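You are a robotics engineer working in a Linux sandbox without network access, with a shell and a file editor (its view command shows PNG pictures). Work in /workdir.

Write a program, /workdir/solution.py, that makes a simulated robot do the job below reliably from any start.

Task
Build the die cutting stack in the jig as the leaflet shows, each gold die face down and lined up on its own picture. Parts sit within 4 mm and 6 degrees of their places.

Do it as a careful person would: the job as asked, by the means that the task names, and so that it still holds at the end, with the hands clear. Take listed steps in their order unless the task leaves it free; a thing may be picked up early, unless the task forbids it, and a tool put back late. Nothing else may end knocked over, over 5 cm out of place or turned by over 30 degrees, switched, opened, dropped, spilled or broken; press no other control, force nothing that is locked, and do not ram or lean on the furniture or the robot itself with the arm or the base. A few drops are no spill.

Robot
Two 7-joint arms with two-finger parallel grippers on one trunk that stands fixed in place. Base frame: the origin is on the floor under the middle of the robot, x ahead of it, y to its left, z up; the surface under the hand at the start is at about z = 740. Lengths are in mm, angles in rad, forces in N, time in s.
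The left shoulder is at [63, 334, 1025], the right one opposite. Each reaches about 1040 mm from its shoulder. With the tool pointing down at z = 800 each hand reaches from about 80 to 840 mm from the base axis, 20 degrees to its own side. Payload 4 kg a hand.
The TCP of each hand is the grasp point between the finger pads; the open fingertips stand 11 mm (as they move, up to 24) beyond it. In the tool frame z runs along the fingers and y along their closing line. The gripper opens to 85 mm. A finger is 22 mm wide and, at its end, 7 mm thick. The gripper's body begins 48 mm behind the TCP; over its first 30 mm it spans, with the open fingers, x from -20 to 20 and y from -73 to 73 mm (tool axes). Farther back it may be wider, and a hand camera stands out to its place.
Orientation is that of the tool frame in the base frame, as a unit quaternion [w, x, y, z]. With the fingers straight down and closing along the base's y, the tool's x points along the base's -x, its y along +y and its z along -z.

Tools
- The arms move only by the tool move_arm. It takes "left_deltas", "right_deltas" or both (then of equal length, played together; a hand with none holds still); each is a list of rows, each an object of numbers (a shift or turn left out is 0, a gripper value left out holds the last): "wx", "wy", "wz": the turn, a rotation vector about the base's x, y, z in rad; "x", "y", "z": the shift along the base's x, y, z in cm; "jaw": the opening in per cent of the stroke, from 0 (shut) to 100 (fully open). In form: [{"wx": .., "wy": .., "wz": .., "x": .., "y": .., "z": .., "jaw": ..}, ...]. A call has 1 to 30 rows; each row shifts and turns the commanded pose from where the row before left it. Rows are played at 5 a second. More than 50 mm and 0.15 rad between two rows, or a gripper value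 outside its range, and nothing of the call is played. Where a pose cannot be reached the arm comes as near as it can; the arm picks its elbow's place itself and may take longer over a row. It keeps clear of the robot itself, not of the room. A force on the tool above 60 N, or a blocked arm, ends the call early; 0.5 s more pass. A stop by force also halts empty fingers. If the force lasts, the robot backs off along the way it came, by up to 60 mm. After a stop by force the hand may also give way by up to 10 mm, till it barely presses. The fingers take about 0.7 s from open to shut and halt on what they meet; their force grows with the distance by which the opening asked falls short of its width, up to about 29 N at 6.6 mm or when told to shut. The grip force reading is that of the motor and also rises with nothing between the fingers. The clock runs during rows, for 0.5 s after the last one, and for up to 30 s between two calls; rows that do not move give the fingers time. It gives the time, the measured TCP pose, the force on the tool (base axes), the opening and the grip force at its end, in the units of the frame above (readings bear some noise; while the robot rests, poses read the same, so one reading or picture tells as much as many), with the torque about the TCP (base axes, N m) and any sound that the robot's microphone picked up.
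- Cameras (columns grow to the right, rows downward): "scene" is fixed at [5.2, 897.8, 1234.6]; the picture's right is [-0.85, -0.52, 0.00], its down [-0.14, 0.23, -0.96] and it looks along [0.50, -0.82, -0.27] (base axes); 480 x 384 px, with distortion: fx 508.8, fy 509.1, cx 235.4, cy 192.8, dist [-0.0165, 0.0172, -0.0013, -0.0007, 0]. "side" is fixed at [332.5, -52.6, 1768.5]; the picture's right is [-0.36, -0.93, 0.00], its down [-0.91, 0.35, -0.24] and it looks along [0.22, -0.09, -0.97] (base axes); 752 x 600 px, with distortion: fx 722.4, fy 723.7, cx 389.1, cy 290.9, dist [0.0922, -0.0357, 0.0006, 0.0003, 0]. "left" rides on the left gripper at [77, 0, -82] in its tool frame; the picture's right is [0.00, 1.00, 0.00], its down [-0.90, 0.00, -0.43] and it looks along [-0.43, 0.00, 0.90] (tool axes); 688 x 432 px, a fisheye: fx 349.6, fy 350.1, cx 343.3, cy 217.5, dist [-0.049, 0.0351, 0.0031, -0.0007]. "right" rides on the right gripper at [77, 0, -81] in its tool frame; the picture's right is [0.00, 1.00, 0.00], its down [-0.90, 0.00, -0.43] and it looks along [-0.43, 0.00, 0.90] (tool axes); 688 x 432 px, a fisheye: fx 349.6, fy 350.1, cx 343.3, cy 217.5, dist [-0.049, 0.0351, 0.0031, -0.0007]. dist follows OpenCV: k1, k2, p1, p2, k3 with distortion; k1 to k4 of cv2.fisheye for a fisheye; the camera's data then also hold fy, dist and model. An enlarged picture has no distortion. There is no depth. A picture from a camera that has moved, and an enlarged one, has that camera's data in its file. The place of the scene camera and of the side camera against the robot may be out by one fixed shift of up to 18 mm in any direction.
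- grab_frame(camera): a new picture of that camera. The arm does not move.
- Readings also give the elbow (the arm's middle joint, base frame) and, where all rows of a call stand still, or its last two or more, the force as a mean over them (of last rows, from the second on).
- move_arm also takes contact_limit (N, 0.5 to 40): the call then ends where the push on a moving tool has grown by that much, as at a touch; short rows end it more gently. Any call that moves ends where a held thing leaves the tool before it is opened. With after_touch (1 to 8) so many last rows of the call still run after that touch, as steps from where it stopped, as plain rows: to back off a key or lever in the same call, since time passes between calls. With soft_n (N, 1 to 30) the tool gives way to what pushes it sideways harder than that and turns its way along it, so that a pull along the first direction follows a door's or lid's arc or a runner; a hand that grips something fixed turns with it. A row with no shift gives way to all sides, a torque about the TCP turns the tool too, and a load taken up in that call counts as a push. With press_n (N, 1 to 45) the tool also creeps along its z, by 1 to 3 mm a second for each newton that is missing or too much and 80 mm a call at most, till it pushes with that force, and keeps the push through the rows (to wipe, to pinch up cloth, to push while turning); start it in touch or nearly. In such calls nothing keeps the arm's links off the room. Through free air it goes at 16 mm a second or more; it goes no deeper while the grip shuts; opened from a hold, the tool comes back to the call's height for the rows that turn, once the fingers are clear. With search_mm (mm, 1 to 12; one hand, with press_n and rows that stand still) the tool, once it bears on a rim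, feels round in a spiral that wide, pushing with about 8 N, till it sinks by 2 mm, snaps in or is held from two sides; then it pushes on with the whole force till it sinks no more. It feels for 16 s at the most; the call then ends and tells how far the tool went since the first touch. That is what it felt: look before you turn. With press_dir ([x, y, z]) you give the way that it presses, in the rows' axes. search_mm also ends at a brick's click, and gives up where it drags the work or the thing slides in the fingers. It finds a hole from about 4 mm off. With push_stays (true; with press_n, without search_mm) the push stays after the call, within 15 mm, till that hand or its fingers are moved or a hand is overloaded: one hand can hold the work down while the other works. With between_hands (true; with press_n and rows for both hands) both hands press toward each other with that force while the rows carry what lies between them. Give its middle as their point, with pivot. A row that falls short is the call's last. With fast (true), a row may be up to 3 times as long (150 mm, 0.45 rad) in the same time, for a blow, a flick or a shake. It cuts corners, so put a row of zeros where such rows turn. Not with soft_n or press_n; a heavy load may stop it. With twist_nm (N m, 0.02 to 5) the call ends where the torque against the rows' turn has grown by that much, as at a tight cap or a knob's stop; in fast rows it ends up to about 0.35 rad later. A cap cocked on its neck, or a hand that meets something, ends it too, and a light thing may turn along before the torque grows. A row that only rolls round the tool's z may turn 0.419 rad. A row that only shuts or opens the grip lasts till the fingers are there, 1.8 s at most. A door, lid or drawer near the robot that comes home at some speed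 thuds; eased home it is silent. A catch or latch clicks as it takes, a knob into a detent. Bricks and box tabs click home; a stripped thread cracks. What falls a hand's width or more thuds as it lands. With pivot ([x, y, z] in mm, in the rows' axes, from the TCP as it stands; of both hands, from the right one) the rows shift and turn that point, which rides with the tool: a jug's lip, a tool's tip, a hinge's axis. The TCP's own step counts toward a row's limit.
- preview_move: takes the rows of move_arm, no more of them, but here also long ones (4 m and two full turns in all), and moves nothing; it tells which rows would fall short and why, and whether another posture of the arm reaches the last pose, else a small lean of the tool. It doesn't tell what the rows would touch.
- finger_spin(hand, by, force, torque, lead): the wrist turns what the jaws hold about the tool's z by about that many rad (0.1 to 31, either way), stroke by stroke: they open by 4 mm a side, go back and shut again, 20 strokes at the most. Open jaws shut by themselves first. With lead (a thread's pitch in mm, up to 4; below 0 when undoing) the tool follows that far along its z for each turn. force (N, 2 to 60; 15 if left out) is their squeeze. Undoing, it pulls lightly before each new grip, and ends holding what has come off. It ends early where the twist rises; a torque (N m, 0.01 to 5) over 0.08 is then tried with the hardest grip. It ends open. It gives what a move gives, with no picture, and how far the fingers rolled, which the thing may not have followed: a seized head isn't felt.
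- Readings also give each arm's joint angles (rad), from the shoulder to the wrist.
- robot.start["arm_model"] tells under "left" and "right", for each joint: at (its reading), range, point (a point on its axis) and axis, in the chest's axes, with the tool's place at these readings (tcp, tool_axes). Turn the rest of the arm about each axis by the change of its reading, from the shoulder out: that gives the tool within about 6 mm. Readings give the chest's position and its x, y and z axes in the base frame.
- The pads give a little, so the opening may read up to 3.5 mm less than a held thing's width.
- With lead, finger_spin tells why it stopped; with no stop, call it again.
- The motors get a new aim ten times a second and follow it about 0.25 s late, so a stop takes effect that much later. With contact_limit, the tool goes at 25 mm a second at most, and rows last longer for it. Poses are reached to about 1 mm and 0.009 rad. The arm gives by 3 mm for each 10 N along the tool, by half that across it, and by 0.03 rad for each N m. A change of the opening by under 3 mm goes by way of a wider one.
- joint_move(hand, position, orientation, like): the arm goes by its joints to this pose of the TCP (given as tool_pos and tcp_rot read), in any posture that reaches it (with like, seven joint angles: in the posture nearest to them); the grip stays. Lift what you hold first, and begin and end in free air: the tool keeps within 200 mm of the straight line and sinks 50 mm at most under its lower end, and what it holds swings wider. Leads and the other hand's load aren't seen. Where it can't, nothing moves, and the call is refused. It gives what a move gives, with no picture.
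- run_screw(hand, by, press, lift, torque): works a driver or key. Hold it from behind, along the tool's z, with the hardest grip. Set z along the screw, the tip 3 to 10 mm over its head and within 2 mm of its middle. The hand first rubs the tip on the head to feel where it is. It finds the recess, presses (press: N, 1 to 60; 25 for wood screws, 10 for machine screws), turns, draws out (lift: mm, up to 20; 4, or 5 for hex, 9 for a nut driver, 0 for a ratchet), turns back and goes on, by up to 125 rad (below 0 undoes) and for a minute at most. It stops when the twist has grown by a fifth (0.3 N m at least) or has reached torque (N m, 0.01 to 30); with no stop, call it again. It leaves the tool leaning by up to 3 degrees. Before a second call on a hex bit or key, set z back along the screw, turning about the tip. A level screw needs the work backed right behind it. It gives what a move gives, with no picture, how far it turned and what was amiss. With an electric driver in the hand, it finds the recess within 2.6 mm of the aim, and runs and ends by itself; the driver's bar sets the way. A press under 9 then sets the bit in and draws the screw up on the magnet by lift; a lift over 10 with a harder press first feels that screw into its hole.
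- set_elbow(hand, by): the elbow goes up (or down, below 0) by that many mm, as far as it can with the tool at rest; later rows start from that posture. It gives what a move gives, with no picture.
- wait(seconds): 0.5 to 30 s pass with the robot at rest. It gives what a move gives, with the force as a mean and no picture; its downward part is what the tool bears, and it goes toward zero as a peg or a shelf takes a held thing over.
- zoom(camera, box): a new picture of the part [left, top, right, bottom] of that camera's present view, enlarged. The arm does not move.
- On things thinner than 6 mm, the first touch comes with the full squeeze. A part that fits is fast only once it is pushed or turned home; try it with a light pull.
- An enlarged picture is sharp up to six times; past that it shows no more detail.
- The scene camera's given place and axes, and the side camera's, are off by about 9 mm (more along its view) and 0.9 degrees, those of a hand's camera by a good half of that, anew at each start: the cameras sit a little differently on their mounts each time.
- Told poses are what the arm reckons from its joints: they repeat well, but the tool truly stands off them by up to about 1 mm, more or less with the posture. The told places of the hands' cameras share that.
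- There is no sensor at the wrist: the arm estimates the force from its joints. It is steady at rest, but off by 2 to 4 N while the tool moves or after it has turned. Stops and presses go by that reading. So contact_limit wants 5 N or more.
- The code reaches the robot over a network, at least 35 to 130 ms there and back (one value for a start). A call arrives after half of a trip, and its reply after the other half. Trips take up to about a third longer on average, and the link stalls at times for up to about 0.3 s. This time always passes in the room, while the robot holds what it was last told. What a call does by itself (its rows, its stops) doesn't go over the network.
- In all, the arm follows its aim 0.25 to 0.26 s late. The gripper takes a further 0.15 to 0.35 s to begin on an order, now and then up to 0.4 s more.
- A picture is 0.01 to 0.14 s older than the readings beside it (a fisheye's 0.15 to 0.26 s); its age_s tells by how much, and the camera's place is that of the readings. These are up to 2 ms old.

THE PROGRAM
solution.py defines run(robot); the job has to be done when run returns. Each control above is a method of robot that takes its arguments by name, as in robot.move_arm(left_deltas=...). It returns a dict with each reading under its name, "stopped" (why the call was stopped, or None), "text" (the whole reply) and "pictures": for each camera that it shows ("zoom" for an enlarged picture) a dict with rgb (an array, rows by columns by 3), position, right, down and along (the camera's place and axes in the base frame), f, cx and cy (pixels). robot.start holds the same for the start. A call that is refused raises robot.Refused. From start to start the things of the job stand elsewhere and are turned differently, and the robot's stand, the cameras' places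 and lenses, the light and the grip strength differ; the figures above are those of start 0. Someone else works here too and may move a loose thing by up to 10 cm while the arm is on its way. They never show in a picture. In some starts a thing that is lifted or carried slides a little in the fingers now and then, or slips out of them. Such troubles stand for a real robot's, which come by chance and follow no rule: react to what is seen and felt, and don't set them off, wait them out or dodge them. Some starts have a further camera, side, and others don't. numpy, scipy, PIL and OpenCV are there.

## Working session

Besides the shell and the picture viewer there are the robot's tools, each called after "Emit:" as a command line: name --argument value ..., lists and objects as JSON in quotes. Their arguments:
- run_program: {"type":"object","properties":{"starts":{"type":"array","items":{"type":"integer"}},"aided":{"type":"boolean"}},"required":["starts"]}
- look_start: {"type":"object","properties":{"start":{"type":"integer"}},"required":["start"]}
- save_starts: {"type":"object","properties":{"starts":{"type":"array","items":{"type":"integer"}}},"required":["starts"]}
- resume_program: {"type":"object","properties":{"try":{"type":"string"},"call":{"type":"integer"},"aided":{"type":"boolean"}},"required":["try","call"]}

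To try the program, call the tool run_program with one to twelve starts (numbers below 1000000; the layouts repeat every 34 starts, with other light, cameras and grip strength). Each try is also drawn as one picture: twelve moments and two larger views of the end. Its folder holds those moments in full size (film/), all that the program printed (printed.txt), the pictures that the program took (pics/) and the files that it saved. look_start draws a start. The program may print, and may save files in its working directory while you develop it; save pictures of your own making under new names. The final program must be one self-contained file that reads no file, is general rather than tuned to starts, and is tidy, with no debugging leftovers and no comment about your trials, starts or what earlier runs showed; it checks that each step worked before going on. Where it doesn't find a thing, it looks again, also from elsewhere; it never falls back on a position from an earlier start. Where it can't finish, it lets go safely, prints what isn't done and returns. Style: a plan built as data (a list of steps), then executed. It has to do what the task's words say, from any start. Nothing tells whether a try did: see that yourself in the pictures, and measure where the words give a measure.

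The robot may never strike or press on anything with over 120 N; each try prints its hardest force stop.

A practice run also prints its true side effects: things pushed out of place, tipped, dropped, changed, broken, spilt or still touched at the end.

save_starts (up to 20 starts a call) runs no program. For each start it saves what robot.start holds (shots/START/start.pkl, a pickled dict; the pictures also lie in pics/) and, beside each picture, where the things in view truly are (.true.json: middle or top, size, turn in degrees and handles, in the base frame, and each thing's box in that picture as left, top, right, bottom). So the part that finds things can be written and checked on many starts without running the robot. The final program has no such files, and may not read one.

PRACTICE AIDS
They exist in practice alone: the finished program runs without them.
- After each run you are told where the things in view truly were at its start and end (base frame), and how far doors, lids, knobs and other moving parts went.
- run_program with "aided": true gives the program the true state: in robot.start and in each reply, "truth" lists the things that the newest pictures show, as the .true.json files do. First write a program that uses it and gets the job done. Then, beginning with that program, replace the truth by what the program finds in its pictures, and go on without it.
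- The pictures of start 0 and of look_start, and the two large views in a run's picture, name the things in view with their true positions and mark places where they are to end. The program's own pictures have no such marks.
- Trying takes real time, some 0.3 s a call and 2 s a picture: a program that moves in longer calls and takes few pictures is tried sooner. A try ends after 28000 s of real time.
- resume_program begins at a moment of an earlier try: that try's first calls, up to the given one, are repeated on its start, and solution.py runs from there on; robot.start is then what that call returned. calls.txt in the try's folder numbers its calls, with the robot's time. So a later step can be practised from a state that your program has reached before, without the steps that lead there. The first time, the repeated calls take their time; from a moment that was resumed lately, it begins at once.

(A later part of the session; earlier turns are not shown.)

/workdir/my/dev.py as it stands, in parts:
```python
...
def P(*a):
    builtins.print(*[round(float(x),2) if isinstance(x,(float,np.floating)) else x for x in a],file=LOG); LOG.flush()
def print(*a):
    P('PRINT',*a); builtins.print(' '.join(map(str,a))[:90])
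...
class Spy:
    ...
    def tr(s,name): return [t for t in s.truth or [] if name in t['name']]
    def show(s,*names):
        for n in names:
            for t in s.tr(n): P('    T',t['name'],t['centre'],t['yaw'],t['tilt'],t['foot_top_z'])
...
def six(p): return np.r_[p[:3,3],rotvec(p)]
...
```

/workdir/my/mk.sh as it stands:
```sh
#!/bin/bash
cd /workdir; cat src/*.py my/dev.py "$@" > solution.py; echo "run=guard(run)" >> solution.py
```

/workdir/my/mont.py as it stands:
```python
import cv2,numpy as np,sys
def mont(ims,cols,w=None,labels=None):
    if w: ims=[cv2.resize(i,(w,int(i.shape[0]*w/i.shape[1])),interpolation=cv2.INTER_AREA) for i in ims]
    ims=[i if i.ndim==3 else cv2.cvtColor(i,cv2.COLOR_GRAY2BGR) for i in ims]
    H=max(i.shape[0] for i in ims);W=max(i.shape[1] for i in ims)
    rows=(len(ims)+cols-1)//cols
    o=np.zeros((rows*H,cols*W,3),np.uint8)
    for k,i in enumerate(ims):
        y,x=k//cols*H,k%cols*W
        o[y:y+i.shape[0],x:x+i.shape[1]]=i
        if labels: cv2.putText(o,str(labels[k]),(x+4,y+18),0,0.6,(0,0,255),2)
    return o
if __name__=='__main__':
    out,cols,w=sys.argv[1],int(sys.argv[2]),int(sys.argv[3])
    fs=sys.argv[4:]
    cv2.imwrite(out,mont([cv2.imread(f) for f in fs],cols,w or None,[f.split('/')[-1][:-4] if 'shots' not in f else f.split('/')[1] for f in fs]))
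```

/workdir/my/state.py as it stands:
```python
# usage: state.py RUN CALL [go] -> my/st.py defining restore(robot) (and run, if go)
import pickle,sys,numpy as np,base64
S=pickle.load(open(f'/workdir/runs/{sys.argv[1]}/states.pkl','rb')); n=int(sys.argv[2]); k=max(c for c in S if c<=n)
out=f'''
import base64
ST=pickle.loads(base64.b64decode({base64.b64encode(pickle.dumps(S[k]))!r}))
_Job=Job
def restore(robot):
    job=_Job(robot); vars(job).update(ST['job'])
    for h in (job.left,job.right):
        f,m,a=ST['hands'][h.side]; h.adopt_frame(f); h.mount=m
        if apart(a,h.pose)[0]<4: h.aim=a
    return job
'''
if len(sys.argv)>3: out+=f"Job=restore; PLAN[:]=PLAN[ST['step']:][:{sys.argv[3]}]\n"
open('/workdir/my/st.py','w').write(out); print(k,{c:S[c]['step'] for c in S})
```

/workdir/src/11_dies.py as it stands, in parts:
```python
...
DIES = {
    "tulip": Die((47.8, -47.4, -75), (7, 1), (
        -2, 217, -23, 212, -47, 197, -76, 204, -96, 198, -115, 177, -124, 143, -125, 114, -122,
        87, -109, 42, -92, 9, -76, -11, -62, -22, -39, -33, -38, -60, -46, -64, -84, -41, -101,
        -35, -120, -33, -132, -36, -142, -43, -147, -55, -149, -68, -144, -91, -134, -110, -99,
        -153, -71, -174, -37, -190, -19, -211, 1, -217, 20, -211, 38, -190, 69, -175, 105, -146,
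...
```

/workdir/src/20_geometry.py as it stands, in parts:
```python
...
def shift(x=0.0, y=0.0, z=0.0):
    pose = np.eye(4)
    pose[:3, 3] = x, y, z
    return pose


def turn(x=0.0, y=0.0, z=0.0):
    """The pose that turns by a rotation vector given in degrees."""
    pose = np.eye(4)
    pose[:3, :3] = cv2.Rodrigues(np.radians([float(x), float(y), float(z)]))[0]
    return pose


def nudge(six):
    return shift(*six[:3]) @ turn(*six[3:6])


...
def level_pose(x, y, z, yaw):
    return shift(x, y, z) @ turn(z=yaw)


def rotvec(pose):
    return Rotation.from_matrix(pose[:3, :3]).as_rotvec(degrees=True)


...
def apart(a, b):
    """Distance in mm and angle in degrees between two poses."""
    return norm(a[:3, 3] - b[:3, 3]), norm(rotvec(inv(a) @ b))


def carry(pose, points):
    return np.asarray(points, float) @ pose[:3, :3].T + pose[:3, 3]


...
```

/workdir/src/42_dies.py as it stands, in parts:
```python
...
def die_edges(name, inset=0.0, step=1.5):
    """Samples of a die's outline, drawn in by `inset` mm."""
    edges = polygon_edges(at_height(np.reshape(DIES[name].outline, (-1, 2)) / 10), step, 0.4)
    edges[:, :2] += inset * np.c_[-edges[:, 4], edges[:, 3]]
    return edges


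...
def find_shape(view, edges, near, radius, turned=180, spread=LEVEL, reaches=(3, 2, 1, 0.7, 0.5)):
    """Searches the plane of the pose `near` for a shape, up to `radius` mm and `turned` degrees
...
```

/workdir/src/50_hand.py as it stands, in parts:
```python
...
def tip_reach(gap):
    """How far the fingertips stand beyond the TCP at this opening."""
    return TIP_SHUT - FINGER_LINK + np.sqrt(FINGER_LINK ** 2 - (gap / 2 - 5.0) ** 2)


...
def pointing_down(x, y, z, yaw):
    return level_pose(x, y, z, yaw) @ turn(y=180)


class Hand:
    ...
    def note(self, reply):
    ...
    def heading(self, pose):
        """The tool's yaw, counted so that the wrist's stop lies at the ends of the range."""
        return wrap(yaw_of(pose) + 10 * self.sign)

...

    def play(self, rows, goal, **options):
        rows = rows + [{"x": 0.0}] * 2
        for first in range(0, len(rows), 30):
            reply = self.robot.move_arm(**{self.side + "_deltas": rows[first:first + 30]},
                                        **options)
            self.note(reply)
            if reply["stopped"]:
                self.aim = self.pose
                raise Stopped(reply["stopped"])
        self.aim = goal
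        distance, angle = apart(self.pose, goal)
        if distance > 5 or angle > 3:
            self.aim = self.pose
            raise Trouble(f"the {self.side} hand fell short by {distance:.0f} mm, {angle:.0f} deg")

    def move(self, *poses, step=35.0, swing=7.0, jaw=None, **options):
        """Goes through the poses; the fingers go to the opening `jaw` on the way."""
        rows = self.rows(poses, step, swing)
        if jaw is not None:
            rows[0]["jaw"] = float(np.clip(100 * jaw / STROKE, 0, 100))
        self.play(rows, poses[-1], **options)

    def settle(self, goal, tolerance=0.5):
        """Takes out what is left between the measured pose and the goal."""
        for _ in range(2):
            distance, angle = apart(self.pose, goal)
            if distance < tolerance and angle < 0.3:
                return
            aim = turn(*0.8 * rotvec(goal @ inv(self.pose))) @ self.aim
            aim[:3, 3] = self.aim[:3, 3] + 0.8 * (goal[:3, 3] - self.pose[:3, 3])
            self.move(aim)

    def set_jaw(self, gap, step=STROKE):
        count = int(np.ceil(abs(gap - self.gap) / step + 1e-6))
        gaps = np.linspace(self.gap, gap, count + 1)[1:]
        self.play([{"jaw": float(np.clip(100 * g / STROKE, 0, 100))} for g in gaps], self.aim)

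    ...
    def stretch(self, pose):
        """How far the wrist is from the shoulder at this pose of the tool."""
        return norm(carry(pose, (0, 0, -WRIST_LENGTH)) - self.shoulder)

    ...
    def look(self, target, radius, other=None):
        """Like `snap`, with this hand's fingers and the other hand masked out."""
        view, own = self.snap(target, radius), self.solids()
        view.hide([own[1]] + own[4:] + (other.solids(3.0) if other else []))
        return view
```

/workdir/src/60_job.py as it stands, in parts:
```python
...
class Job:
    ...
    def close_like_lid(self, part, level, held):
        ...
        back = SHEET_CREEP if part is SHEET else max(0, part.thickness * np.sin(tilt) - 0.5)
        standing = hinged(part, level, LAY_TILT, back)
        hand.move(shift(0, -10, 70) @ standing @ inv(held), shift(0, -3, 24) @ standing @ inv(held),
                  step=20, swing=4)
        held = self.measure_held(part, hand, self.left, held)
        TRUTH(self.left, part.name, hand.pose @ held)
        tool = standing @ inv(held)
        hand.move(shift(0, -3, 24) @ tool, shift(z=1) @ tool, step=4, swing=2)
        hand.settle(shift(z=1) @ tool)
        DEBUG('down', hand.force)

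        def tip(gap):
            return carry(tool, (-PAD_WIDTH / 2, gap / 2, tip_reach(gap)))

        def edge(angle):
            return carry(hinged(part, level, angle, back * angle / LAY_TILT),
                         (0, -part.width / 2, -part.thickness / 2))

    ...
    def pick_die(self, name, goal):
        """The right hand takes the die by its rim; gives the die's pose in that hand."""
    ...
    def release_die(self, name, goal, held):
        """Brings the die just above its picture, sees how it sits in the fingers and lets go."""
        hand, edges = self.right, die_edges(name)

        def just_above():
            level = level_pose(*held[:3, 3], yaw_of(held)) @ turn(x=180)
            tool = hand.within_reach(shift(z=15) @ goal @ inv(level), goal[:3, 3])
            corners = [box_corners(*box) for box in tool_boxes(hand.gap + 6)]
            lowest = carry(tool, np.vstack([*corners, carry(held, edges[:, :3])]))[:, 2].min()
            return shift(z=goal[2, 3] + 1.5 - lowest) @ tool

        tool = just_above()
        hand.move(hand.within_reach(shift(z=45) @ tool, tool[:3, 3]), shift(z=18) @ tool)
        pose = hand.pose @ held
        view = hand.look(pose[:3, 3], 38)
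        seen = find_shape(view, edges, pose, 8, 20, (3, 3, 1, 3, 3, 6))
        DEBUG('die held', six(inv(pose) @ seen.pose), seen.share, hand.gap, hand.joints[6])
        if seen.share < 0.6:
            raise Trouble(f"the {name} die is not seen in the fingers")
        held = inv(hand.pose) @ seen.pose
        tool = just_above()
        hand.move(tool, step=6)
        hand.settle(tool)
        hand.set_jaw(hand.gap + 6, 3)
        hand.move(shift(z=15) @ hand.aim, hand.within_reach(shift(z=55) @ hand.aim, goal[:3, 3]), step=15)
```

```bash
cd /workdir && python3 - <<'E'
import re
s=open('src/50_hand.py').read()
s=s.replace('''    def play(self, rows, goal, **options):
        rows = rows + [{"x": 0.0}] * 2
''','''    def play(self, rows, goal, touching=False, **options):
        """Plays the rows. In free air, the measured pose then keeps the aim from drifting."""
        rows = rows + [{"x": 0.0}] * 2
''')
s=s.replace('''        self.aim = goal
        distance, angle = apart(self.pose, goal)
        if distance > 5 or angle > 3:
''','''        self.aim = goal if touching else blend(goal, self.pose, 0.4)
        distance, angle = apart(self.pose, goal)
        if distance > 8 or angle > 3:
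''')
s=s.replace('''    def settle(self, goal, tolerance=0.5):
        """Takes out what is left between the measured pose and the goal."""
        for _ in range(2):
            distance, angle = apart(self.pose, goal)
            if distance < tolerance and angle < 0.3:
                return
            aim = turn(*0.8 * rotvec(goal @ inv(self.pose))) @ self.aim
            aim[:3, 3] = self.aim[:3, 3] + 0.8 * (goal[:3, 3] - self.pose[:3, 3])
            self.move(aim)

''','')
open('src/50_hand.py','w').write(s)
s=open('src/20_geometry.py').read()
s=s.replace('''def carry(pose, points):''','''def blend(a, b, share):
    """The pose that lies this share of the way from a to b."""
    way = inv(a) @ b
    return a @ nudge(share * np.r_[way[:3, 3], rotvec(way)])


def carry(pose, points):''')
open('src/20_geometry.py','w').write(s)
s=open('src/60_job.py').read()
s=s.replace("        hand.settle(shift(z=1) @ tool)\n","").replace("        hand.settle(tool)\n","")
open('src/60_job.py','w').write(s)
E
cat > my/e8.py <<'E'
def run(robot):
    job=restore(robot); R=job.right; n='tulip'; e=die_edges(n)
    goal=job.sheet@level_pose(-20,-20,0.15,-75)@shift(z=1)
    held=job.pick_die(n,goal); job.release_die(n,goal,held)
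    st={'d':goal}
    def see():
        v=R.look(st['d'][:3,3],60); s=find_shape(v,e,st['d'],25,60); P('see',six(inv(goal)@s.pose),s.share); robot.show('tulip','sheet'); st['d']=s.pose; return s.pose
    def touch(g,f):
        R.move(shift(z=25)@g,shift(z=6)@g,step=10); f0=R.force[2]
        for d in np.arange(3,-9,-1):
            R.move(shift(z=d)@g,touching=True)
            if R.force[2]-f0>f: break
        P('touch',d,R.pose[2,3]-g[2,3],R.force[2]-f0); return d
    for tilt,dirn,off,f in ((0,90,0,4),(35,90,0,3),(0,0,-11,4),(35,0,-11,3),(0,90,0,12),(50,90,0,3)):
        d=see()
        F=turn(z=dirn-90)@shift(off); x,y,_=carry(inv(F),die_edges(n,step=.3)[:,:3]).T; h=y[abs(x)<4]; w=np.ptp(h); F=F@shift(y=(h.max()+h.min())/2)
        def tool(gap):
            low=(0,0,tip_reach(gap)) if tilt==0 else (-11,0,tip_reach(gap)-3.7)
            return min([d@F@pointing_down(0,0,-1,yaw)@turn(y=tilt)@inv(shift(*low)) for yaw in (0,180)],key=lambda g:abs(R.heading(g)+40))
        P('TRY',tilt,dirn,off,f,'w',w,R.heading(tool(w)),R.stretch(tool(w)))
        try:
            R.move(shift(z=40)@tool(w+6),jaw=w+6); z=touch(tool(w+6),f)
            for g in (w+2,w-2,w-6):
                R.move(shift(z=z)@tool(max(g,w)),jaw=g,touching=True); R.note(robot.wait(seconds=0.5)); P(g,R.gap,R.squeeze,R.force,R.pose[2,3]-tool(max(g,w))[2,3]); robot.show('tulip')
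                if R.squeeze>10: break
            R.move(shift(z=25)@R.aim,step=4); P('lift',R.gap,R.squeeze); robot.show('tulip','sheet')
            R.move(shift(z=3)@tool(w),step=5)
        except Trouble as t: P(t)
        R.set_jaw(w+12,4); R.move(shift(z=45)@R.aim)
E
python3 my/state.py 021_start6 106; my/mk.sh my/st.py my/e8.py
```

```text
106 {0: 0, 32: 1, 65: 2, 98: 3, 106: 4, 123: 5, 138: 6, 153: 7, 168: 8, 183: 9, 198: 10, 213: 11, 228: 12, 244: 13}
```

Emit:
resume_program --try "021_start6" --call 106 --aided true

```text
start 6: the program ran to its end; ended at 357 s after 105 calls; force stops 0; side effects: none; picture: runs/024_start6/film.png
truly, at the start (base frame, mm): green cutting plate middle [649.0, 234.0, 827.0], turned -63.0 degrees; garden topper sheet middle [672.0, 189.0, 826.0], turned -63.0 degrees; wild rose die middle [541.0, -431.0, 776.0], turned -74.0 degrees; butterfly die middle [718.0, -311.0, 776.0], turned -149.0 degrees; tulip die middle [552.0, -360.0, 776.0], turned -74.0 degrees; heart die middle [616.0, -440.0, 776.0], turned -126.0 degrees; teacup die middle [563.0, -289.0, 776.0], turned -64.0 degrees; bow die middle [629.0, -371.0, 776.0], turned -114.0 degrees; bluebird die middle [697.0, -455.0, 776.0], turned -79.0 degrees; oak leaf die middle [639.0, -300.0, 776.0], turned -94.0 degrees; gift tag die middle [709.0, -383.0, 776.0], turned -109.0 degrees; milky shim middle [627.0, 278.0, 827.0], turned -63.0 degrees; green cutting plate middle [605.0, 323.0, 827.0], turned -63.0 degrees; plate rack middle [639.0, 254.0, 759.0], turned -63.0 degrees; die board middle [630.0, -371.0, 758.0], turned -99.0 degrees
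truly, at the end (base frame, mm): green cutting plate middle [633.0, -59.0, 792.0], turned -90.0 degrees; garden topper sheet middle [640.0, -56.0, 793.0], turned -89.0 degrees; wild rose die middle [541.0, -431.0, 776.0], turned -74.0 degrees; butterfly die middle [718.0, -311.0, 776.0], turned -149.0 degrees; tulip die middle [611.0, -87.0, 794.0], turned -74.0 degrees; heart die middle [616.0, -440.0, 776.0], turned -126.0 degrees; teacup die middle [563.0, -289.0, 776.0], turned -64.0 degrees; bow die middle [629.0, -371.0, 776.0], turned -114.0 degrees; bluebird die middle [697.0, -455.0, 776.0], turned -79.0 degrees; oak leaf die middle [639.0, -300.0, 776.0], turned -94.0 degrees; gift tag die middle [709.0, -383.0, 776.0], turned -109.0 degrees; milky shim middle [627.0, 278.0, 827.0], turned -63.0 degrees; green cutting plate middle [605.0, 323.0, 827.0], turned -63.0 degrees; die stack leaflet middle [884.0, -111.0, 873.0], turned -86.0 degrees; die board middle [630.0, -371.0, 758.0], turned -99.0 degrees; plate rack middle [639.0, 254.0, 759.0], turned -63.0 degrees
truly, parts that move: pink kit box lid flap turns from 90 (shut) to 0 (open) degrees: 0 at the start, 0 to 0 on the way, 0 at the end
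```

```bash
cd /workdir; cat runs/024*/log.txt | cut -c1-130 | sed 's/garden topper //; s/\.0\b//g'
```

```text
  4 find tulip [ -81.39 -299.53  -74.03] 0.97
  10 die grip 29.55 29.6 16.7 13.32 0.99
  13 die held [ 0.27  0.47  0.69 -1.69 -0.22  0.54] 0.99 29.6 0.34
see [-0.24 -0.57  0.   -0.   -0.   -1.15] 0.98
    T tulip die [612, -79, 794] -76 0 [794, 794]
    T sheet [633, -59, 793] -90 0 [793, 794]
TRY 0 90 0 4 w 43.21 -86.44 611.15
touch -2 0.75 5.2
45.21 45.1 0.4 [0.3 0.4 5.2] 0.86
    T tulip die [612, -79, 794] -76 0 [794, 794]
41.21 39.2 1.2 [-0.7  0.5  7.6] 1.75
    T tulip die [612, -79, 794] -76 0 [794, 794]
37.21 36.3 0.2 [-1.2 -0.5  8.7] 2.15
    T tulip die [612, -79, 794] -76 0 [794, 794]
lift 37.4 0.1
    T tulip die [612, -79, 794] -76 0 [794, 794]
    T sheet [633, -59, 793] -90 0 [793, 794]
see [-1.95 -2.24  0.   -0.    0.   -0.95] 0.88
    T tulip die [611, -79, 794] -76 0 [794, 794]
    T sheet [634, -59, 793] -90 0 [793, 794]
TRY 35 90 0 3 w 43.21 -86.24 661.59
touch 2 3.87 4.1
45.21 45.9 1 [ 1.1 -1.6  2. ] 3.81
    T tulip die [611, -79, 794] -76 0 [794, 794]
41.21 42.5 3 [ 0.6 -0.7  3.8] 4.35
    T tulip die [611, -79, 794] -76 0 [794, 794]
  STOP 45 move_arm stopped in row 2 (right hand): the held thing left the tool; the commanded pose is now the measured one
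stopped in row 2 (right hand): the held thing left the tool; the commanded pose is now the measured one
see [-1.4   2.8   0.   -0.    0.    0.55] 0.99
    T tulip die [616, -78, 794] -74 0 [794, 794]
    T sheet [637, -58, 793] -89 0 [793, 794]
TRY 0 0 -11 4 w 24.59 5.27 625.67
touch 0 0.51 4.3
26.59 26.6 1.3 [ 0.3 -0.2  4.3] 0.49
    T tulip die [616, -78, 794] -74 0 [794, 794]
22.59 22.6 0.2 [0.  1.2 4.6] 1.25
    T tulip die [616, -78, 794] -74 0 [794, 794]
18.59 18.9 0.2 [-1.2  1.1  5.9] 1.55
    T tulip die [616, -78, 794] -74 0 [794, 794]
lift 18.9 0.1
    T tulip die [616, -78, 794] -74 0 [794, 794]
    T sheet [637, -58, 793] -89 0 [793, 794]
see [-0.87  2.32  0.   -0.    0.    1.15] 0.81
    T tulip die [614, -77, 794] -74 0 [794, 794]
    T sheet [637, -58, 793] -89 0 [793, 794]
TRY 35 0 -11 3 w 24.59 5.87 441.91
touch 3 3.8 3.3
26.59 29.6 0.4 [ 0.   1.7 -1.6] 3.53
    T tulip die [614, -77, 794] -74 0 [794, 794]
22.59 22.9 0.2 [ 0.8  0.2 -0.9] 4.02
    T tulip die [614, -77, 794] -74 0 [794, 794]
18.59 15.5 0 [ 0.4  0.3 -0.1] 4.72
    T tulip die [614, -77, 794] -74 0 [794, 794]
lift 18.5 0.1
    T tulip die [614, -77, 794] -74 0 [794, 794]
    T sheet [637, -58, 793] -89 0 [793, 794]
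see [ 8.85  1.    0.   -0.    0.   -0.84] 0.95
    T tulip die [616, -87, 794] -76 0 [794, 794]
    T sheet [637, -58, 793] -89 0 [793, 794]
TRY 0 90 0 12 w 43.21 -86.12 611.18
the right hand fell short by 9 mm, 0 deg
see [ 7.27 -1.68  0.   -0.    0.   -1.14] 0.95
    T tulip die [614, -88, 794] -76 0 [794, 794]
    T sheet [638, -58, 793] -89 0 [793, 794]
TRY 50 90 0 3 w 43.21 -86.43 688.52
touch 3 3.31 3.8
45.21 43.3 0.1 [0.  1.3 3.2] 3.47
    T tulip die [614, -88, 794] -76 0 [794, 794]
41.21 41.4 4.4 [1.2 1.6 2.6] 3.67
    T tulip die [614, -88, 794] -76 0 [794, 794]
  STOP 103 move_arm stopped in row 1 (right hand): the held thing left the tool; the commanded pose is now the measured one
stopped in row 1 (right hand): the held thing left the tool; the commanded pose is now the measured one
END 105
```

```bash
cd /workdir && cat > my/e8.py <<'E'
def run(robot):
    job=restore(robot); R=job.right; n='tulip'; e=die_edges(n)
    goal=level_pose(-140,-150,-50+1.6+1,-75)
    held=job.pick_die(n,goal); job.release_die(n,goal,held)
    st={'d':goal}
    def see():
        v=R.look(st['d'][:3,3],60); s=find_shape(v,e,st['d'],25,60); P('see',six(inv(goal)@s.pose)[[0,1,5]],s.share); st['d']=s.pose; return s.pose
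    for tilt,dirn,off,pre,sq in ((0,90,0,0.5,1.5),(30,90,0,0.5,1.5),(0,0,-11,0.5,1.5),(30,0,-11,0.5,1.5),(0,7,1,0.5,2),(0,7,1,1.5,3),(15,90,0,0.5,2.5),(45,90,0,0.5,2.5)):
        d=see()
        F=turn(z=dirn-90)@shift(off); x,y,_=carry(inv(F),die_edges(n,step=.3)[:,:3]).T; h=y[abs(x)<(2 if tilt else 11)]; w=np.ptp(h); F=F@shift(y=(h.max()+h.min())/2)
        def tool(gap):
            low=(-11 if tilt else 0,0,tip_reach(gap))
            return min([d@F@pointing_down(0,0,-1,yaw)@turn(y=tilt)@inv(shift(*low)) for yaw in (0,180)],key=lambda g:abs(R.heading(g)+40))
        P('TRY',robot.n,tilt,dirn,off,pre,sq,'w',w)
        try:
            g=tool(w+5); R.move(shift(z=30)@g,jaw=w+5); R.move(shift(z=8)@g,step=10); R.move(shift(z=-3)@g,step=3,touching=True)
            z=R.pose[2,3]-g[2,3]; P('touch',z,R.force[2]); 
            R.move(shift(z=z-pre)@tool(w),touching=True)
            for gp in (w-sq+3.3,w-sq):
                R.play([{'jaw':100*gp/85}],R.aim,touching=True); P(gp,R.gap,R.squeeze,R.force[2],R.pose[2,3]-tool(R.gap)[2,3]-z)
            R.move(shift(z=20)@R.aim,step=4); R.look(d[:3,3],50); P('lift',R.gap,R.squeeze); robot.show('tulip')
            R.move(shift(z=z+2)@tool(w),step=5)
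        except Trouble as t: P(t)
        R.set_jaw(w+12); R.move(shift(z=45)@R.aim)
E
my/mk.sh my/st.py my/e8.py
```

```text
(no output)
```

Emit:
resume_program --try "021_start6" --call 106 --aided true

```text
start 6: the program ran to its end; ended at 350 s after 106 calls; force stops 0; side effects: none; picture: runs/025_start6/film.png
truly, at the start (base frame, mm): green cutting plate middle [649.0, 234.0, 827.0], turned -63.0 degrees; garden topper sheet middle [672.0, 189.0, 826.0], turned -63.0 degrees; wild rose die middle [541.0, -431.0, 776.0], turned -74.0 degrees; butterfly die middle [718.0, -311.0, 776.0], turned -149.0 degrees; tulip die middle [552.0, -360.0, 776.0], turned -74.0 degrees; heart die middle [616.0, -440.0, 776.0], turned -126.0 degrees; teacup die middle [563.0, -289.0, 776.0], turned -64.0 degrees; bow die middle [629.0, -371.0, 776.0], turned -114.0 degrees; bluebird die middle [697.0, -455.0, 776.0], turned -79.0 degrees; oak leaf die middle [639.0, -300.0, 776.0], turned -94.0 degrees; gift tag die middle [709.0, -383.0, 776.0], turned -109.0 degrees; milky shim middle [627.0, 278.0, 827.0], turned -63.0 degrees; green cutting plate middle [605.0, 323.0, 827.0], turned -63.0 degrees; plate rack middle [639.0, 254.0, 759.0], turned -63.0 degrees; die board middle [630.0, -371.0, 758.0], turned -99.0 degrees
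truly, at the end (base frame, mm): green cutting plate middle [633.0, -59.0, 792.0], turned -90.0 degrees; garden topper sheet middle [633.0, -59.0, 793.0], turned -90.0 degrees; wild rose die middle [541.0, -431.0, 776.0], turned -74.0 degrees; butterfly die middle [718.0, -311.0, 776.0], turned -149.0 degrees; tulip die middle [488.0, -213.0, 740.0], turned -75.0 degrees; heart die middle [616.0, -440.0, 776.0], turned -126.0 degrees; teacup die middle [563.0, -289.0, 776.0], turned -64.0 degrees; bow die middle [629.0, -371.0, 776.0], turned -114.0 degrees; bluebird die middle [697.0, -455.0, 776.0], turned -79.0 degrees; oak leaf die middle [639.0, -300.0, 776.0], turned -94.0 degrees; gift tag die middle [709.0, -383.0, 776.0], turned -109.0 degrees; milky shim middle [627.0, 278.0, 827.0], turned -63.0 degrees; green cutting plate middle [605.0, 323.0, 827.0], turned -63.0 degrees; die board middle [630.0, -371.0, 758.0], turned -99.0 degrees; die stack leaflet middle [884.0, -111.0, 873.0], turned -86.0 degrees; plate rack middle [639.0, 254.0, 759.0], turned -63.0 degrees
truly, parts that move: pink kit box lid flap turns from 90 (shut) to 0 (open) degrees: 0 at the start, 0 to 0 on the way, 0 at the end
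EXC
```

```bash
cd /workdir; cat runs/025*/log.txt | cut -c1-130 | sed 's/garden topper //; s/\.0\b//g'
```

```text
  4 find tulip [ -81.41 -299.54  -74.07] 0.98
  10 die grip 29.55 29.6 18.9 12.85 0.98
  13 die held [ 0.43  1.4   1.01 -1.23 -0.28  1.06] 1 29.6 0.71
see [0.43 0.05 0.42] 1
TRY 17 0 90 0 0.5 1.5 w 43.21
touch -0.63 4.6
45.01 45.5 0.1 -0.1 0.04
41.71 41.4 0 1.4 0.21
lift 41.4 0
    T tulip die [492, -210, 740] -74 0 [740, 741]
see [-0.37 -1.87  0.36] 1
TRY 29 30 90 0 0.5 1.5 w 43.21
touch -0.29 7.4
45.01 44.8 0.4 0.4 -0.2
41.71 41.4 0.9 0.9 -0.14
lift 41.1 0.1
    T tulip die [490, -211, 740] -75 0 [740, 741]
see [-0.22 -4.51 -0.91] 1
TRY 41 0 0 -11 0.5 1.5 w 24.59
touch -0.77 6
26.39 24.1 0.1 3.9 0.29
23.09 23.3 0.4 4.4 0.24
lift 23.3 0
    T tulip die [489, -211, 740] -75 0 [740, 741]
see [ 0.61 -4.03 -0.88] 1
TRY 53 30 0 -11 0.5 1.5 w 24.59
touch -0.8 2.7
26.39 26.3 0.1 -1.1 0.07
23.09 23.3 0 2.7 0
lift 23.3 0.1
    T tulip die [490, -212, 740] -76 0 [740, 741]
see [ 1.93 -4.84 -1.18] 1
TRY 65 0 7 1 0.5 2 w 29.55
touch -0.68 4.9
30.85 31.1 0.1 0.8 0.05
27.55 28.1 0.2 1.5 -0.01
lift 28.1 0.1
    T tulip die [490, -213, 740] -76 0 [740, 741]
see [ 2.7  -3.86 -1.14] 1
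TRY 77 0 7 1 1.5 3 w 29.55
touch -0.68 6.1
29.85 30.3 0.1 4.4 0.37
26.55 26.3 0.8 5.9 0.15
lift 26.3 0.1
    T tulip die [489, -212, 740] -76 0 [740, 741]
see [ 1.49 -3.83 -0.95] 1
TRY 89 15 90 0 0.5 2.5 w 43.21
touch -0.55 5.2
44.01 44.4 0.4 -0.4 0.08
40.71 41.1 2.1 1.9 0.11
lift 40.3 0
    T tulip die [488, -213, 740] -75 0 [740, 741]
see [ 1.16 -6.5  -0.68] 0.98
TRY 101 45 90 0 0.5 2.5 w 43.21
the right hand fell short by 11 mm, 4 deg
Traceback (most recent call last):
  File "solution.py", line 1173, in g
    try: f(robot)
         ~^^^^^^^
  File "solution.py", line 1211, in run
    R.set_jaw(w+12); R.move(shift(z=45)@R.aim)
                     ~~~~~~^^^^^^^^^^^^^^^^^^^
  File "solution.py", line 726, in move
    self.play(rows, poses[-1], **options)
    ~~~~~~~~~^^^^^^^^^^^^^^^^^^^^^^^^^^^^
  File "solution.py", line 719, in play
    raise Trouble(f"the {self.side} hand fell short by {distance:.0f} mm, {angle:.0f} deg")
<run_path>.Trouble: the right hand fell short by 12 mm, 4 deg

END 106
```

```bash
cd /workdir && cat > my/t.py <<'E'
import pickle,numpy as np
rec=pickle.load(open('runs/021_start33/rec.pkl','rb'))
for i in range(116,len(rec)):
    k,kw,r=rec[i]
    print(i+1,k,{a:(len(b) if isinstance(b,list) else b) for a,b in kw.items()},r.get('time_s'),r.get('right_tool_pos'),r.get('right_finger_gap'),r.get('right_gripper_force'),r.get('stopped'),[k for k in r if 'sound' in k or 'heard' in k])
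print(rec[-1][2]['truth'][0])
E
python3 my/t.py; ls runs/025_start6/pics | head -50; grep -c . runs/025_start6/calls.txt
```

```text
117 zoom {'camera': 'right', 'box': 4} None None None None None []
118 move_arm {'right_deltas': 6} 226.4 [598.9, -290.4, 798.6] 29.6 13.5 None []
119 move_arm {'right_deltas': 7} 228.3 [599.1, -290.4, 863.8] 29.6 13.5 None []
120 move_arm {'right_deltas': 11} 231.1 [725.9, -59.5, 839.3] 25.2 0.1 stopped in row 11 (right hand): the held thing left the tool; the commanded pose is now the measured one []
{'name': 'green cutting plate', 'centre': [683.0, -10.0, 792.0], 'size': [155.0, 229.0, 3.0], 'yaw': -90.0, 'tilt': 0, 'foot_top_z': [790.0, 793.0]}
133_zoom.json
133_zoom.png
134_left.json
134_left.png
135_right.json
135_right.png
137_zoom.json
137_zoom.png
139_zoom.json
139_zoom.png
142_zoom.json
142_zoom.png
147_zoom.json
147_zoom.png
151_zoom.json
151_zoom.png
160_zoom.json
160_zoom.png
165_zoom.json
165_zoom.png
174_zoom.json
174_zoom.png
178_zoom.json
178_zoom.png
187_zoom.json
187_zoom.png
191_zoom.json
191_zoom.png
200_zoom.json
200_zoom.png
204_zoom.json
204_zoom.png
213_zoom.json
213_zoom.png
217_zoom.json
217_zoom.png
226_zoom.json
226_zoom.png
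230_zoom.json
230_zoom.png
239_zoom.json
239_zoom.png
243_zoom.json
243_zoom.png
212
```

```bash
cd /workdir && cat > my/e8.py <<'E'
def run(robot):
    job=restore(robot); R=job.right; n='tulip'; e=die_edges(n)
    goal=level_pose(-140,-150,-50+1+0.8,-75)
    st={'d':goal}
    def see():
        v=R.look(st['d'][:3,3],60); s=find_shape(v,e,st['d'],25,60); st['d']=s.pose; return s.pose
    for tilt,dirn,off,pre,sqs in ((0,7,1,0.7,(0,0.4,0.8,1.2)),(20,90,0,0.7,(0.3,0.7,1.1)),(0,90,0,0.7,(0.3,0.7,1.1))):
        d=see()
        F=turn(z=dirn-90)@shift(off); x,y,_=carry(inv(F),die_edges(n,step=.3)[:,:3]).T; h=y[abs(x)<(2 if tilt else 11)]; w=np.ptp(h); F=F@shift(y=(h.max()+h.min())/2)
        def tool(gap):
            low=(-11 if tilt else 0,0,tip_reach(gap))
            return min([d@F@pointing_down(0,0,-.8,yaw)@turn(y=tilt)@inv(shift(*low)) for yaw in (0,180)],key=lambda g:abs(R.heading(g)+40))
        P('TRY',robot.n,tilt,dirn,off,pre,'w',w)
        g=tool(w); R.move(shift(z=20)@g,jaw=w+5)
        for sq in sqs:
          try:
            R.move(shift(z=8)@g,shift(z=-2.5)@g,step=4,touching=True)
            z=R.pose[2,3]-tool(R.gap)[2,3]; f=R.force[2]
            R.move(shift(z=z-pre)@g,touching=True)
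            R.play([{'jaw':100*(w-sq)/85}],R.aim,touching=True); P(sq,'z',z,f,'gap-w',R.gap-w,R.squeeze,R.force[2],six(inv(shift(z=z)@g)@R.pose))
            R.move(shift(z=12)@R.aim,step=3); R.look(d[:3,3],50); P('   lift',R.gap-w,R.squeeze,robot.tr('tulip')[0]['centre'])
          except Trouble as t: P(t)
          R.set_jaw(w+4)
        R.move(shift(z=45)@R.aim,jaw=55)
E
my/mk.sh my/st.py my/e8.py
```

```text
(no output)
```

Emit:
resume_program --try "025_start6" --call 122 --aided true

```text
start 6: the program ran to its end; ended at 312 s after 71 calls; force stops 0; side effects: none; picture: runs/026_start6/film.png
truly, at the start (base frame, mm): green cutting plate middle [649.0, 234.0, 827.0], turned -63.0 degrees; garden topper sheet middle [672.0, 189.0, 826.0], turned -63.0 degrees; wild rose die middle [541.0, -431.0, 776.0], turned -74.0 degrees; butterfly die middle [718.0, -311.0, 776.0], turned -149.0 degrees; tulip die middle [552.0, -360.0, 776.0], turned -74.0 degrees; heart die middle [616.0, -440.0, 776.0], turned -126.0 degrees; teacup die middle [563.0, -289.0, 776.0], turned -64.0 degrees; bow die middle [629.0, -371.0, 776.0], turned -114.0 degrees; bluebird die middle [697.0, -455.0, 776.0], turned -79.0 degrees; oak leaf die middle [639.0, -300.0, 776.0], turned -94.0 degrees; gift tag die middle [709.0, -383.0, 776.0], turned -109.0 degrees; milky shim middle [627.0, 278.0, 827.0], turned -63.0 degrees; green cutting plate middle [605.0, 323.0, 827.0], turned -63.0 degrees; plate rack middle [639.0, 254.0, 759.0], turned -63.0 degrees; die board middle [630.0, -371.0, 758.0], turned -99.0 degrees
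truly, at the end (base frame, mm): green cutting plate middle [633.0, -59.0, 792.0], turned -90.0 degrees; garden topper sheet middle [633.0, -59.0, 793.0], turned -90.0 degrees; wild rose die middle [541.0, -431.0, 776.0], turned -74.0 degrees; butterfly die middle [718.0, -311.0, 776.0], turned -149.0 degrees; tulip die middle [489.0, -212.0, 740.0], turned -75.0 degrees; heart die middle [616.0, -440.0, 776.0], turned -126.0 degrees; teacup die middle [563.0, -289.0, 776.0], turned -64.0 degrees; bow die middle [629.0, -371.0, 776.0], turned -114.0 degrees; bluebird die middle [697.0, -455.0, 776.0], turned -79.0 degrees; oak leaf die middle [639.0, -300.0, 776.0], turned -94.0 degrees; gift tag die middle [709.0, -383.0, 776.0], turned -109.0 degrees; milky shim middle [627.0, 278.0, 827.0], turned -63.0 degrees; green cutting plate middle [605.0, 323.0, 827.0], turned -63.0 degrees; die board middle [630.0, -371.0, 758.0], turned -99.0 degrees; die stack leaflet middle [884.0, -111.0, 873.0], turned -86.0 degrees; plate rack middle [639.0, 254.0, 759.0], turned -63.0 degrees
```

```bash
cd /workdir; cat runs/026*/log.txt | cut -c1-130 | sed 's/garden topper //; s/\.0\b//g'
```

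```text
TRY 3 0 7 1 0.7 w 29.55
0 z -0.08 3.4 gap-w 0.05 0 1.6 [ 0.06  0.81 -0.   -0.11 -0.02 -0.22]
   lift 0.05 0.1 [493, -210, 740]
0.4 z -0.07 4.3 gap-w 0.05 0.4 3.3 [ 0.72 -0.    0.1  -0.    0.   -0.08]
   lift -0.35 0 [493, -210, 740]
0.8 z 0.08 6.5 gap-w -1.05 0.4 3.2 [ 0.24  0.12 -0.24 -0.04  0.23  0.37]
   lift -1.05 0 [493, -210, 740]
1.2 z -0.02 4.5 gap-w -1.45 0.7 2.9 [-0.19  0.38 -0.24 -0.02  0.11  0.25]
   lift -1.45 0.1 [493, -211, 740]
TRY 30 20 90 0 0.7 w 43.21
0.3 z 0.27 5.1 gap-w 0.09 0 2.3 [-0.14  0.21 -0.1  -0.02 -0.2  -0.21]
   lift 0.09 0.1 [491, -211, 740]
0.7 z 0.26 3.4 gap-w -0.71 0.5 1.5 [-0.4   0.23 -0.32 -0.04  0.04  0.21]
   lift -1.01 0 [491, -211, 740]
1.1 z 0.06 5.5 gap-w -0.31 0.3 0.8 [-0.2  -0.33 -0.14 -0.02  0.04  0.05]
   lift -0.31 0 [491, -212, 740]
TRY 51 0 90 0 0.7 w 43.21
0.3 z 0.18 2.2 gap-w -0.31 0 1 [-0.01 -0.24 -0.07 -0.07 -0.09  0.08]
   lift -0.31 0.1 [489, -212, 740]
0.7 z 0.25 5 gap-w 0.09 0.7 0.5 [-0.28  0.42  0.1  -0.02  0.16  0.08]
   lift 0.09 0.1 [488, -212, 740]
1.1 z 0.13 4.8 gap-w -1.01 0.3 0.5 [ 0.31 -0.26 -0.32 -0.02  0.16  0.08]
   lift -1.01 0.1 [489, -212, 740]
END 71
```

```bash
cd /workdir && python3 - <<'E'
s=open('my/e8.py').read()
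s=s.replace("goal=level_pose(-140,-150,-50+1+0.8,-75)","goal=level_pose(-20,-20,3.5+1+0.8,-75)")
s=s.replace("((0,7,1,0.7,(0,0.4,0.8,1.2)),(20,90,0,0.7,(0.3,0.7,1.1)),(0,90,0,0.7,(0.3,0.7,1.1)))","((45,90,0,0.7,(0.6,1.2,1.8,2.4)),(45,90,0,2.5,(1.2,2.0)),(30,0,-11,2,(0.8,1.5,2.2)))")
s=s.replace("          except Trouble as t: P(t)\n","            R.move(shift(z=2)@g,step=4)\n          except Trouble as t: P(t)\n")
s=s.replace("R.move(shift(z=8)@g,shift(z=-2.5)@g,step=4,touching=True)","d=see(); g=tool(w); R.move(shift(z=4)@g,shift(z=-2.5)@g,step=4,touching=True)").replace(",six(inv(shift(z=z)@g)@R.pose))",")")
open('my/e8.py','w').write(s)
E
my/mk.sh my/st.py my/e8.py
```

```text
(no output)
```

Emit:
resume_program --try "024_start6" --call 122 --aided true

```text
start 6: the program ran to its end; ended at 320 s after 78 calls; force stops 0; side effects: none; picture: runs/027_start6/film.png
truly, at the start (base frame, mm): green cutting plate middle [649.0, 234.0, 827.0], turned -63.0 degrees; garden topper sheet middle [672.0, 189.0, 826.0], turned -63.0 degrees; wild rose die middle [541.0, -431.0, 776.0], turned -74.0 degrees; butterfly die middle [718.0, -311.0, 776.0], turned -149.0 degrees; tulip die middle [552.0, -360.0, 776.0], turned -74.0 degrees; heart die middle [616.0, -440.0, 776.0], turned -126.0 degrees; teacup die middle [563.0, -289.0, 776.0], turned -64.0 degrees; bow die middle [629.0, -371.0, 776.0], turned -114.0 degrees; bluebird die middle [697.0, -455.0, 776.0], turned -79.0 degrees; oak leaf die middle [639.0, -300.0, 776.0], turned -94.0 degrees; gift tag die middle [709.0, -383.0, 776.0], turned -109.0 degrees; milky shim middle [627.0, 278.0, 827.0], turned -63.0 degrees; green cutting plate middle [605.0, 323.0, 827.0], turned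 -63.0 degrees; plate rack middle [639.0, 254.0, 759.0], turned -63.0 degrees; die board middle [630.0, -371.0, 758.0], turned -99.0 degrees
truly, at the end (base frame, mm): green cutting plate middle [634.0, -61.0, 792.0], turned -90.0 degrees; garden topper sheet middle [646.0, -63.0, 794.0], turned -98.0 degrees; wild rose die middle [541.0, -431.0, 776.0], turned -74.0 degrees; butterfly die middle [718.0, -311.0, 776.0], turned -149.0 degrees; tulip die middle [607.0, -94.0, 794.0], turned -71.0 degrees; heart die middle [616.0, -440.0, 776.0], turned -126.0 degrees; teacup die middle [563.0, -289.0, 776.0], turned -64.0 degrees; bow die middle [629.0, -371.0, 776.0], turned -114.0 degrees; bluebird die middle [697.0, -455.0, 776.0], turned -79.0 degrees; oak leaf die middle [639.0, -300.0, 776.0], turned -94.0 degrees; gift tag die middle [709.0, -383.0, 776.0], turned -109.0 degrees; milky shim middle [627.0, 278.0, 827.0], turned -63.0 degrees; green cutting plate middle [605.0, 323.0, 827.0], turned -63.0 degrees; die stack leaflet middle [884.0, -111.0, 873.0], turned -86.0 degrees; die board middle [630.0, -371.0, 758.0], turned -99.0 degrees; plate rack middle [639.0, 254.0, 759.0], turned -63.0 degrees
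```

```bash
cd /workdir; cat runs/027*/log.txt | cut -c1-130 | sed 's/garden topper //; s/\.0\b//g'
```

```text
TRY 3 45 90 0 0.7 w 43.21
0.6 z -0.16 4.1 gap-w -0.71 0.3 2.3
   lift -0.71 0 [608, -84, 794]
  STOP 16 move_arm stopped in row 3 (right hand): the held thing left the tool; the commanded pose is now the measured one
stopped in row 3 (right hand): the held thing left the tool; the commanded pose is now the measured one
1.8 z -0.11 2.7 gap-w -1.01 0 1.1
   lift -1.01 0.1 [603, -90, 794]
2.4 z -0.19 2 gap-w -2.51 0.6 2.9
   lift -2.51 0.1 [603, -92, 794]
TRY 35 45 90 0 2.5 w 43.21
1.2 z 0.18 3 gap-w -2.91 4.6 4.4
  STOP 41 move_arm stopped in row 4 (right hand): the held thing left the tool; the commanded pose is now the measured one
stopped in row 4 (right hand): the held thing left the tool; the commanded pose is now the measured one
2 z -0.19 2.2 gap-w -1.81 1.1 6.7
   lift -2.11 0 [602, -97, 795]
TRY 52 30 0 -11 2 w 24.59
0.8 z 1.47 2.8 gap-w -0.89 0 1.1
   lift -0.89 0 [605, -99, 795]
1.5 z 0.25 2.5 gap-w -0.89 0.8 3.5
   lift -0.89 0.2 [607, -94, 794]
2.2 z 0.22 3.1 gap-w -1.99 0.1 4.4
   lift -1.99 0 [607, -94, 794]
END 78
```

```bash
cd /workdir
cat my/grips.py my/mkdies.py
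```

```text
from lib import *
O=pickle.load(open('my/outlines.pkl','rb'))
ims=[];labs=[]
for n,o in O.items():
    P=polygon_edges(at_height(o['poly']),.2)[:,:2]; c=np.array(o['hole']); res=[]
    m=cv2.moments(np.float32(o['poly'])); com=np.array([m['m10'],m['m01']])/m['m00']
    for th in range(0,180,1):
        w=np.array([np.cos(np.radians(th)),np.sin(np.radians(th))]); u=np.array([-w[1],w[0]])
        for s in np.arange(-10,10.1,1):
            U=P@u-s; W=P@w; k=abs(U)<=11
            a=U[k][W[k]>W[k].max()-.35]; b=U[k][W[k]<W[k].min()+.35]
            marg=min(a.max()-b.min(),b.max()-a.min())
            cu=com@u-s; lo,hi=(a.min()+b.min())/2,(a.max()+b.max())/2
            off=max(lo-cu,cu-hi)
            hullgap=max(W.max()-W[k].max(),W[k].min()-W.min())
            edge=max(abs(a).max(),abs(b).max())
            res.append((min(marg,10)-max(off,-2)-2*min(hullgap,2)-.3*max(0,edge-7)-.05*abs(cu)-.1*(W[k].max()-W[k].min()),th,s,marg,off,hullgap,edge,W[k].min(),W[k].max()))
    res.sort(reverse=True); got=[]
    for r in res:
        if all(abs(wrap(r[1]-g[1],180))>20 for g in got): got.append(r)
        if len(got)==4: break
    print(n,com,c)
    for r in got:
        print('   ',np.array(r)); _,th,s,*_,lo,hi=r
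        w=np.array([np.cos(np.radians(th)),np.sin(np.radians(th))]); u=np.array([-w[1],w[0]])
        im=np.full((240,240,3),255,np.uint8); T=lambda p:np.int32(np.array(p)*[4,-4]+120)
        cv2.polylines(im,[T(o['poly'])],True,(0,0,0),2); cv2.circle(im,tuple(T(com)),3,(0,0,255),-1)
        for e in (lo,hi): cv2.line(im,tuple(T(e*w+(s-11)*u)),tuple(T(e*w+(s+11)*u)),(255,0,0),2)
        ims.append(im); labs.append(f'{th} {s:.0f}')
cv2.imwrite('my/a.png',mont(ims,8,170,labs))
import pickle,numpy as np,textwrap
O=pickle.load(open('/workdir/my/outlines.pkl','rb'))
G={'tulip':((47.8,-47.4,-75),(7,1)),'butterfly':((47.3,2.1,-110),(90,0)),'wild rose':((47.6,48.1,-90),(25,3)),'bow':((-.2,-48.6,-80),(90,0)),'teacup':((0.,0.,-90),(90,0)),'heart':((-1.4,49.4,-102),(44,-1)),'gift tag':((-46.2,-46.6,-65),(0,-1)),'oak leaf':((-48.4,2.2,-125),(15,4)),'bluebird':((-48.1,47.6,-90),(97,6))}
out='''
# The dies in the leaflet's order. picture: x, y and turn of the die's picture on the sheet.
# grip: direction and offset of a closing line at which the pads bear on three points or more.
# outline: as the die lies face down, counter-clockwise, in x, y pairs of tenths of a mm.
Die = namedtuple("Die", "picture grip outline")
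DIES = {
'''
for n,(p,g) in G.items():
    s=', '.join(str(int(round(v*10))) for v in np.array(O[n]['poly']).ravel())
    out+=f'    "{n}": Die({p}, {g}, (\n'+textwrap.fill(s,97,initial_indent=' '*8,subsequent_indent=' '*8)+')),\n'
open('/workdir/src/11_dies.py','w').write(out+'}\n')
```

```bash
cd /workdir && cat > my/t.py <<'E'
from lib import *
ims=[];labs=[]
def show(n,th,s):
    P=die_edges(n,step=.2)[:,:2]
    w=np.array([np.cos(np.radians(th)),np.sin(np.radians(th))]); u=np.array([-w[1],w[0]])
    U=P@u-s; W=P@w; k=abs(U)<=11; lo,hi=W[k].min(),W[k].max()
    im=np.full((240,240,3),255,np.uint8); T=lambda p:np.int32(np.array(p)*[4,-4]+120)
    cv2.polylines(im,[T(P)],True,(0,0,0),2)
    for e in (lo,hi): cv2.line(im,tuple(T(e*w+(s-11)*u)),tuple(T(e*w+(s+11)*u)),(255,0,0),2)
    ims.append(im); labs.append(f'{th} {s:.0f} w{hi-lo:.1f}')
for n in DIES: show(n,*DIES[n].grip)
for g in ((111,-6),(113,-3),(116,-6),(20,0),(60,0),(140,0),(160,0)): show('bluebird',*g)
cv2.imwrite('my/a.png',mont(ims,6,170,labs))
E
PYTHONPATH=my python3 my/t.py
```

```text
Traceback (most recent call last):
  File "/workdir/my/t.py", line 1, in <module>
    from lib import *
  File "/workdir/my/lib.py", line 3, in <module>
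    for _f in sorted(glob.glob('/workdir/src/*.py')): exec(compile(open(_f).read(),_f,'exec'))
                                                      ~~~~^^^^^^^^^^^^^^^^^^^^^^^^^^^^^^^^^^^^
  File "/workdir/src/00_head.py", line 11, in <module>
    import cv2
ModuleNotFoundError: No module named 'cv2'
```

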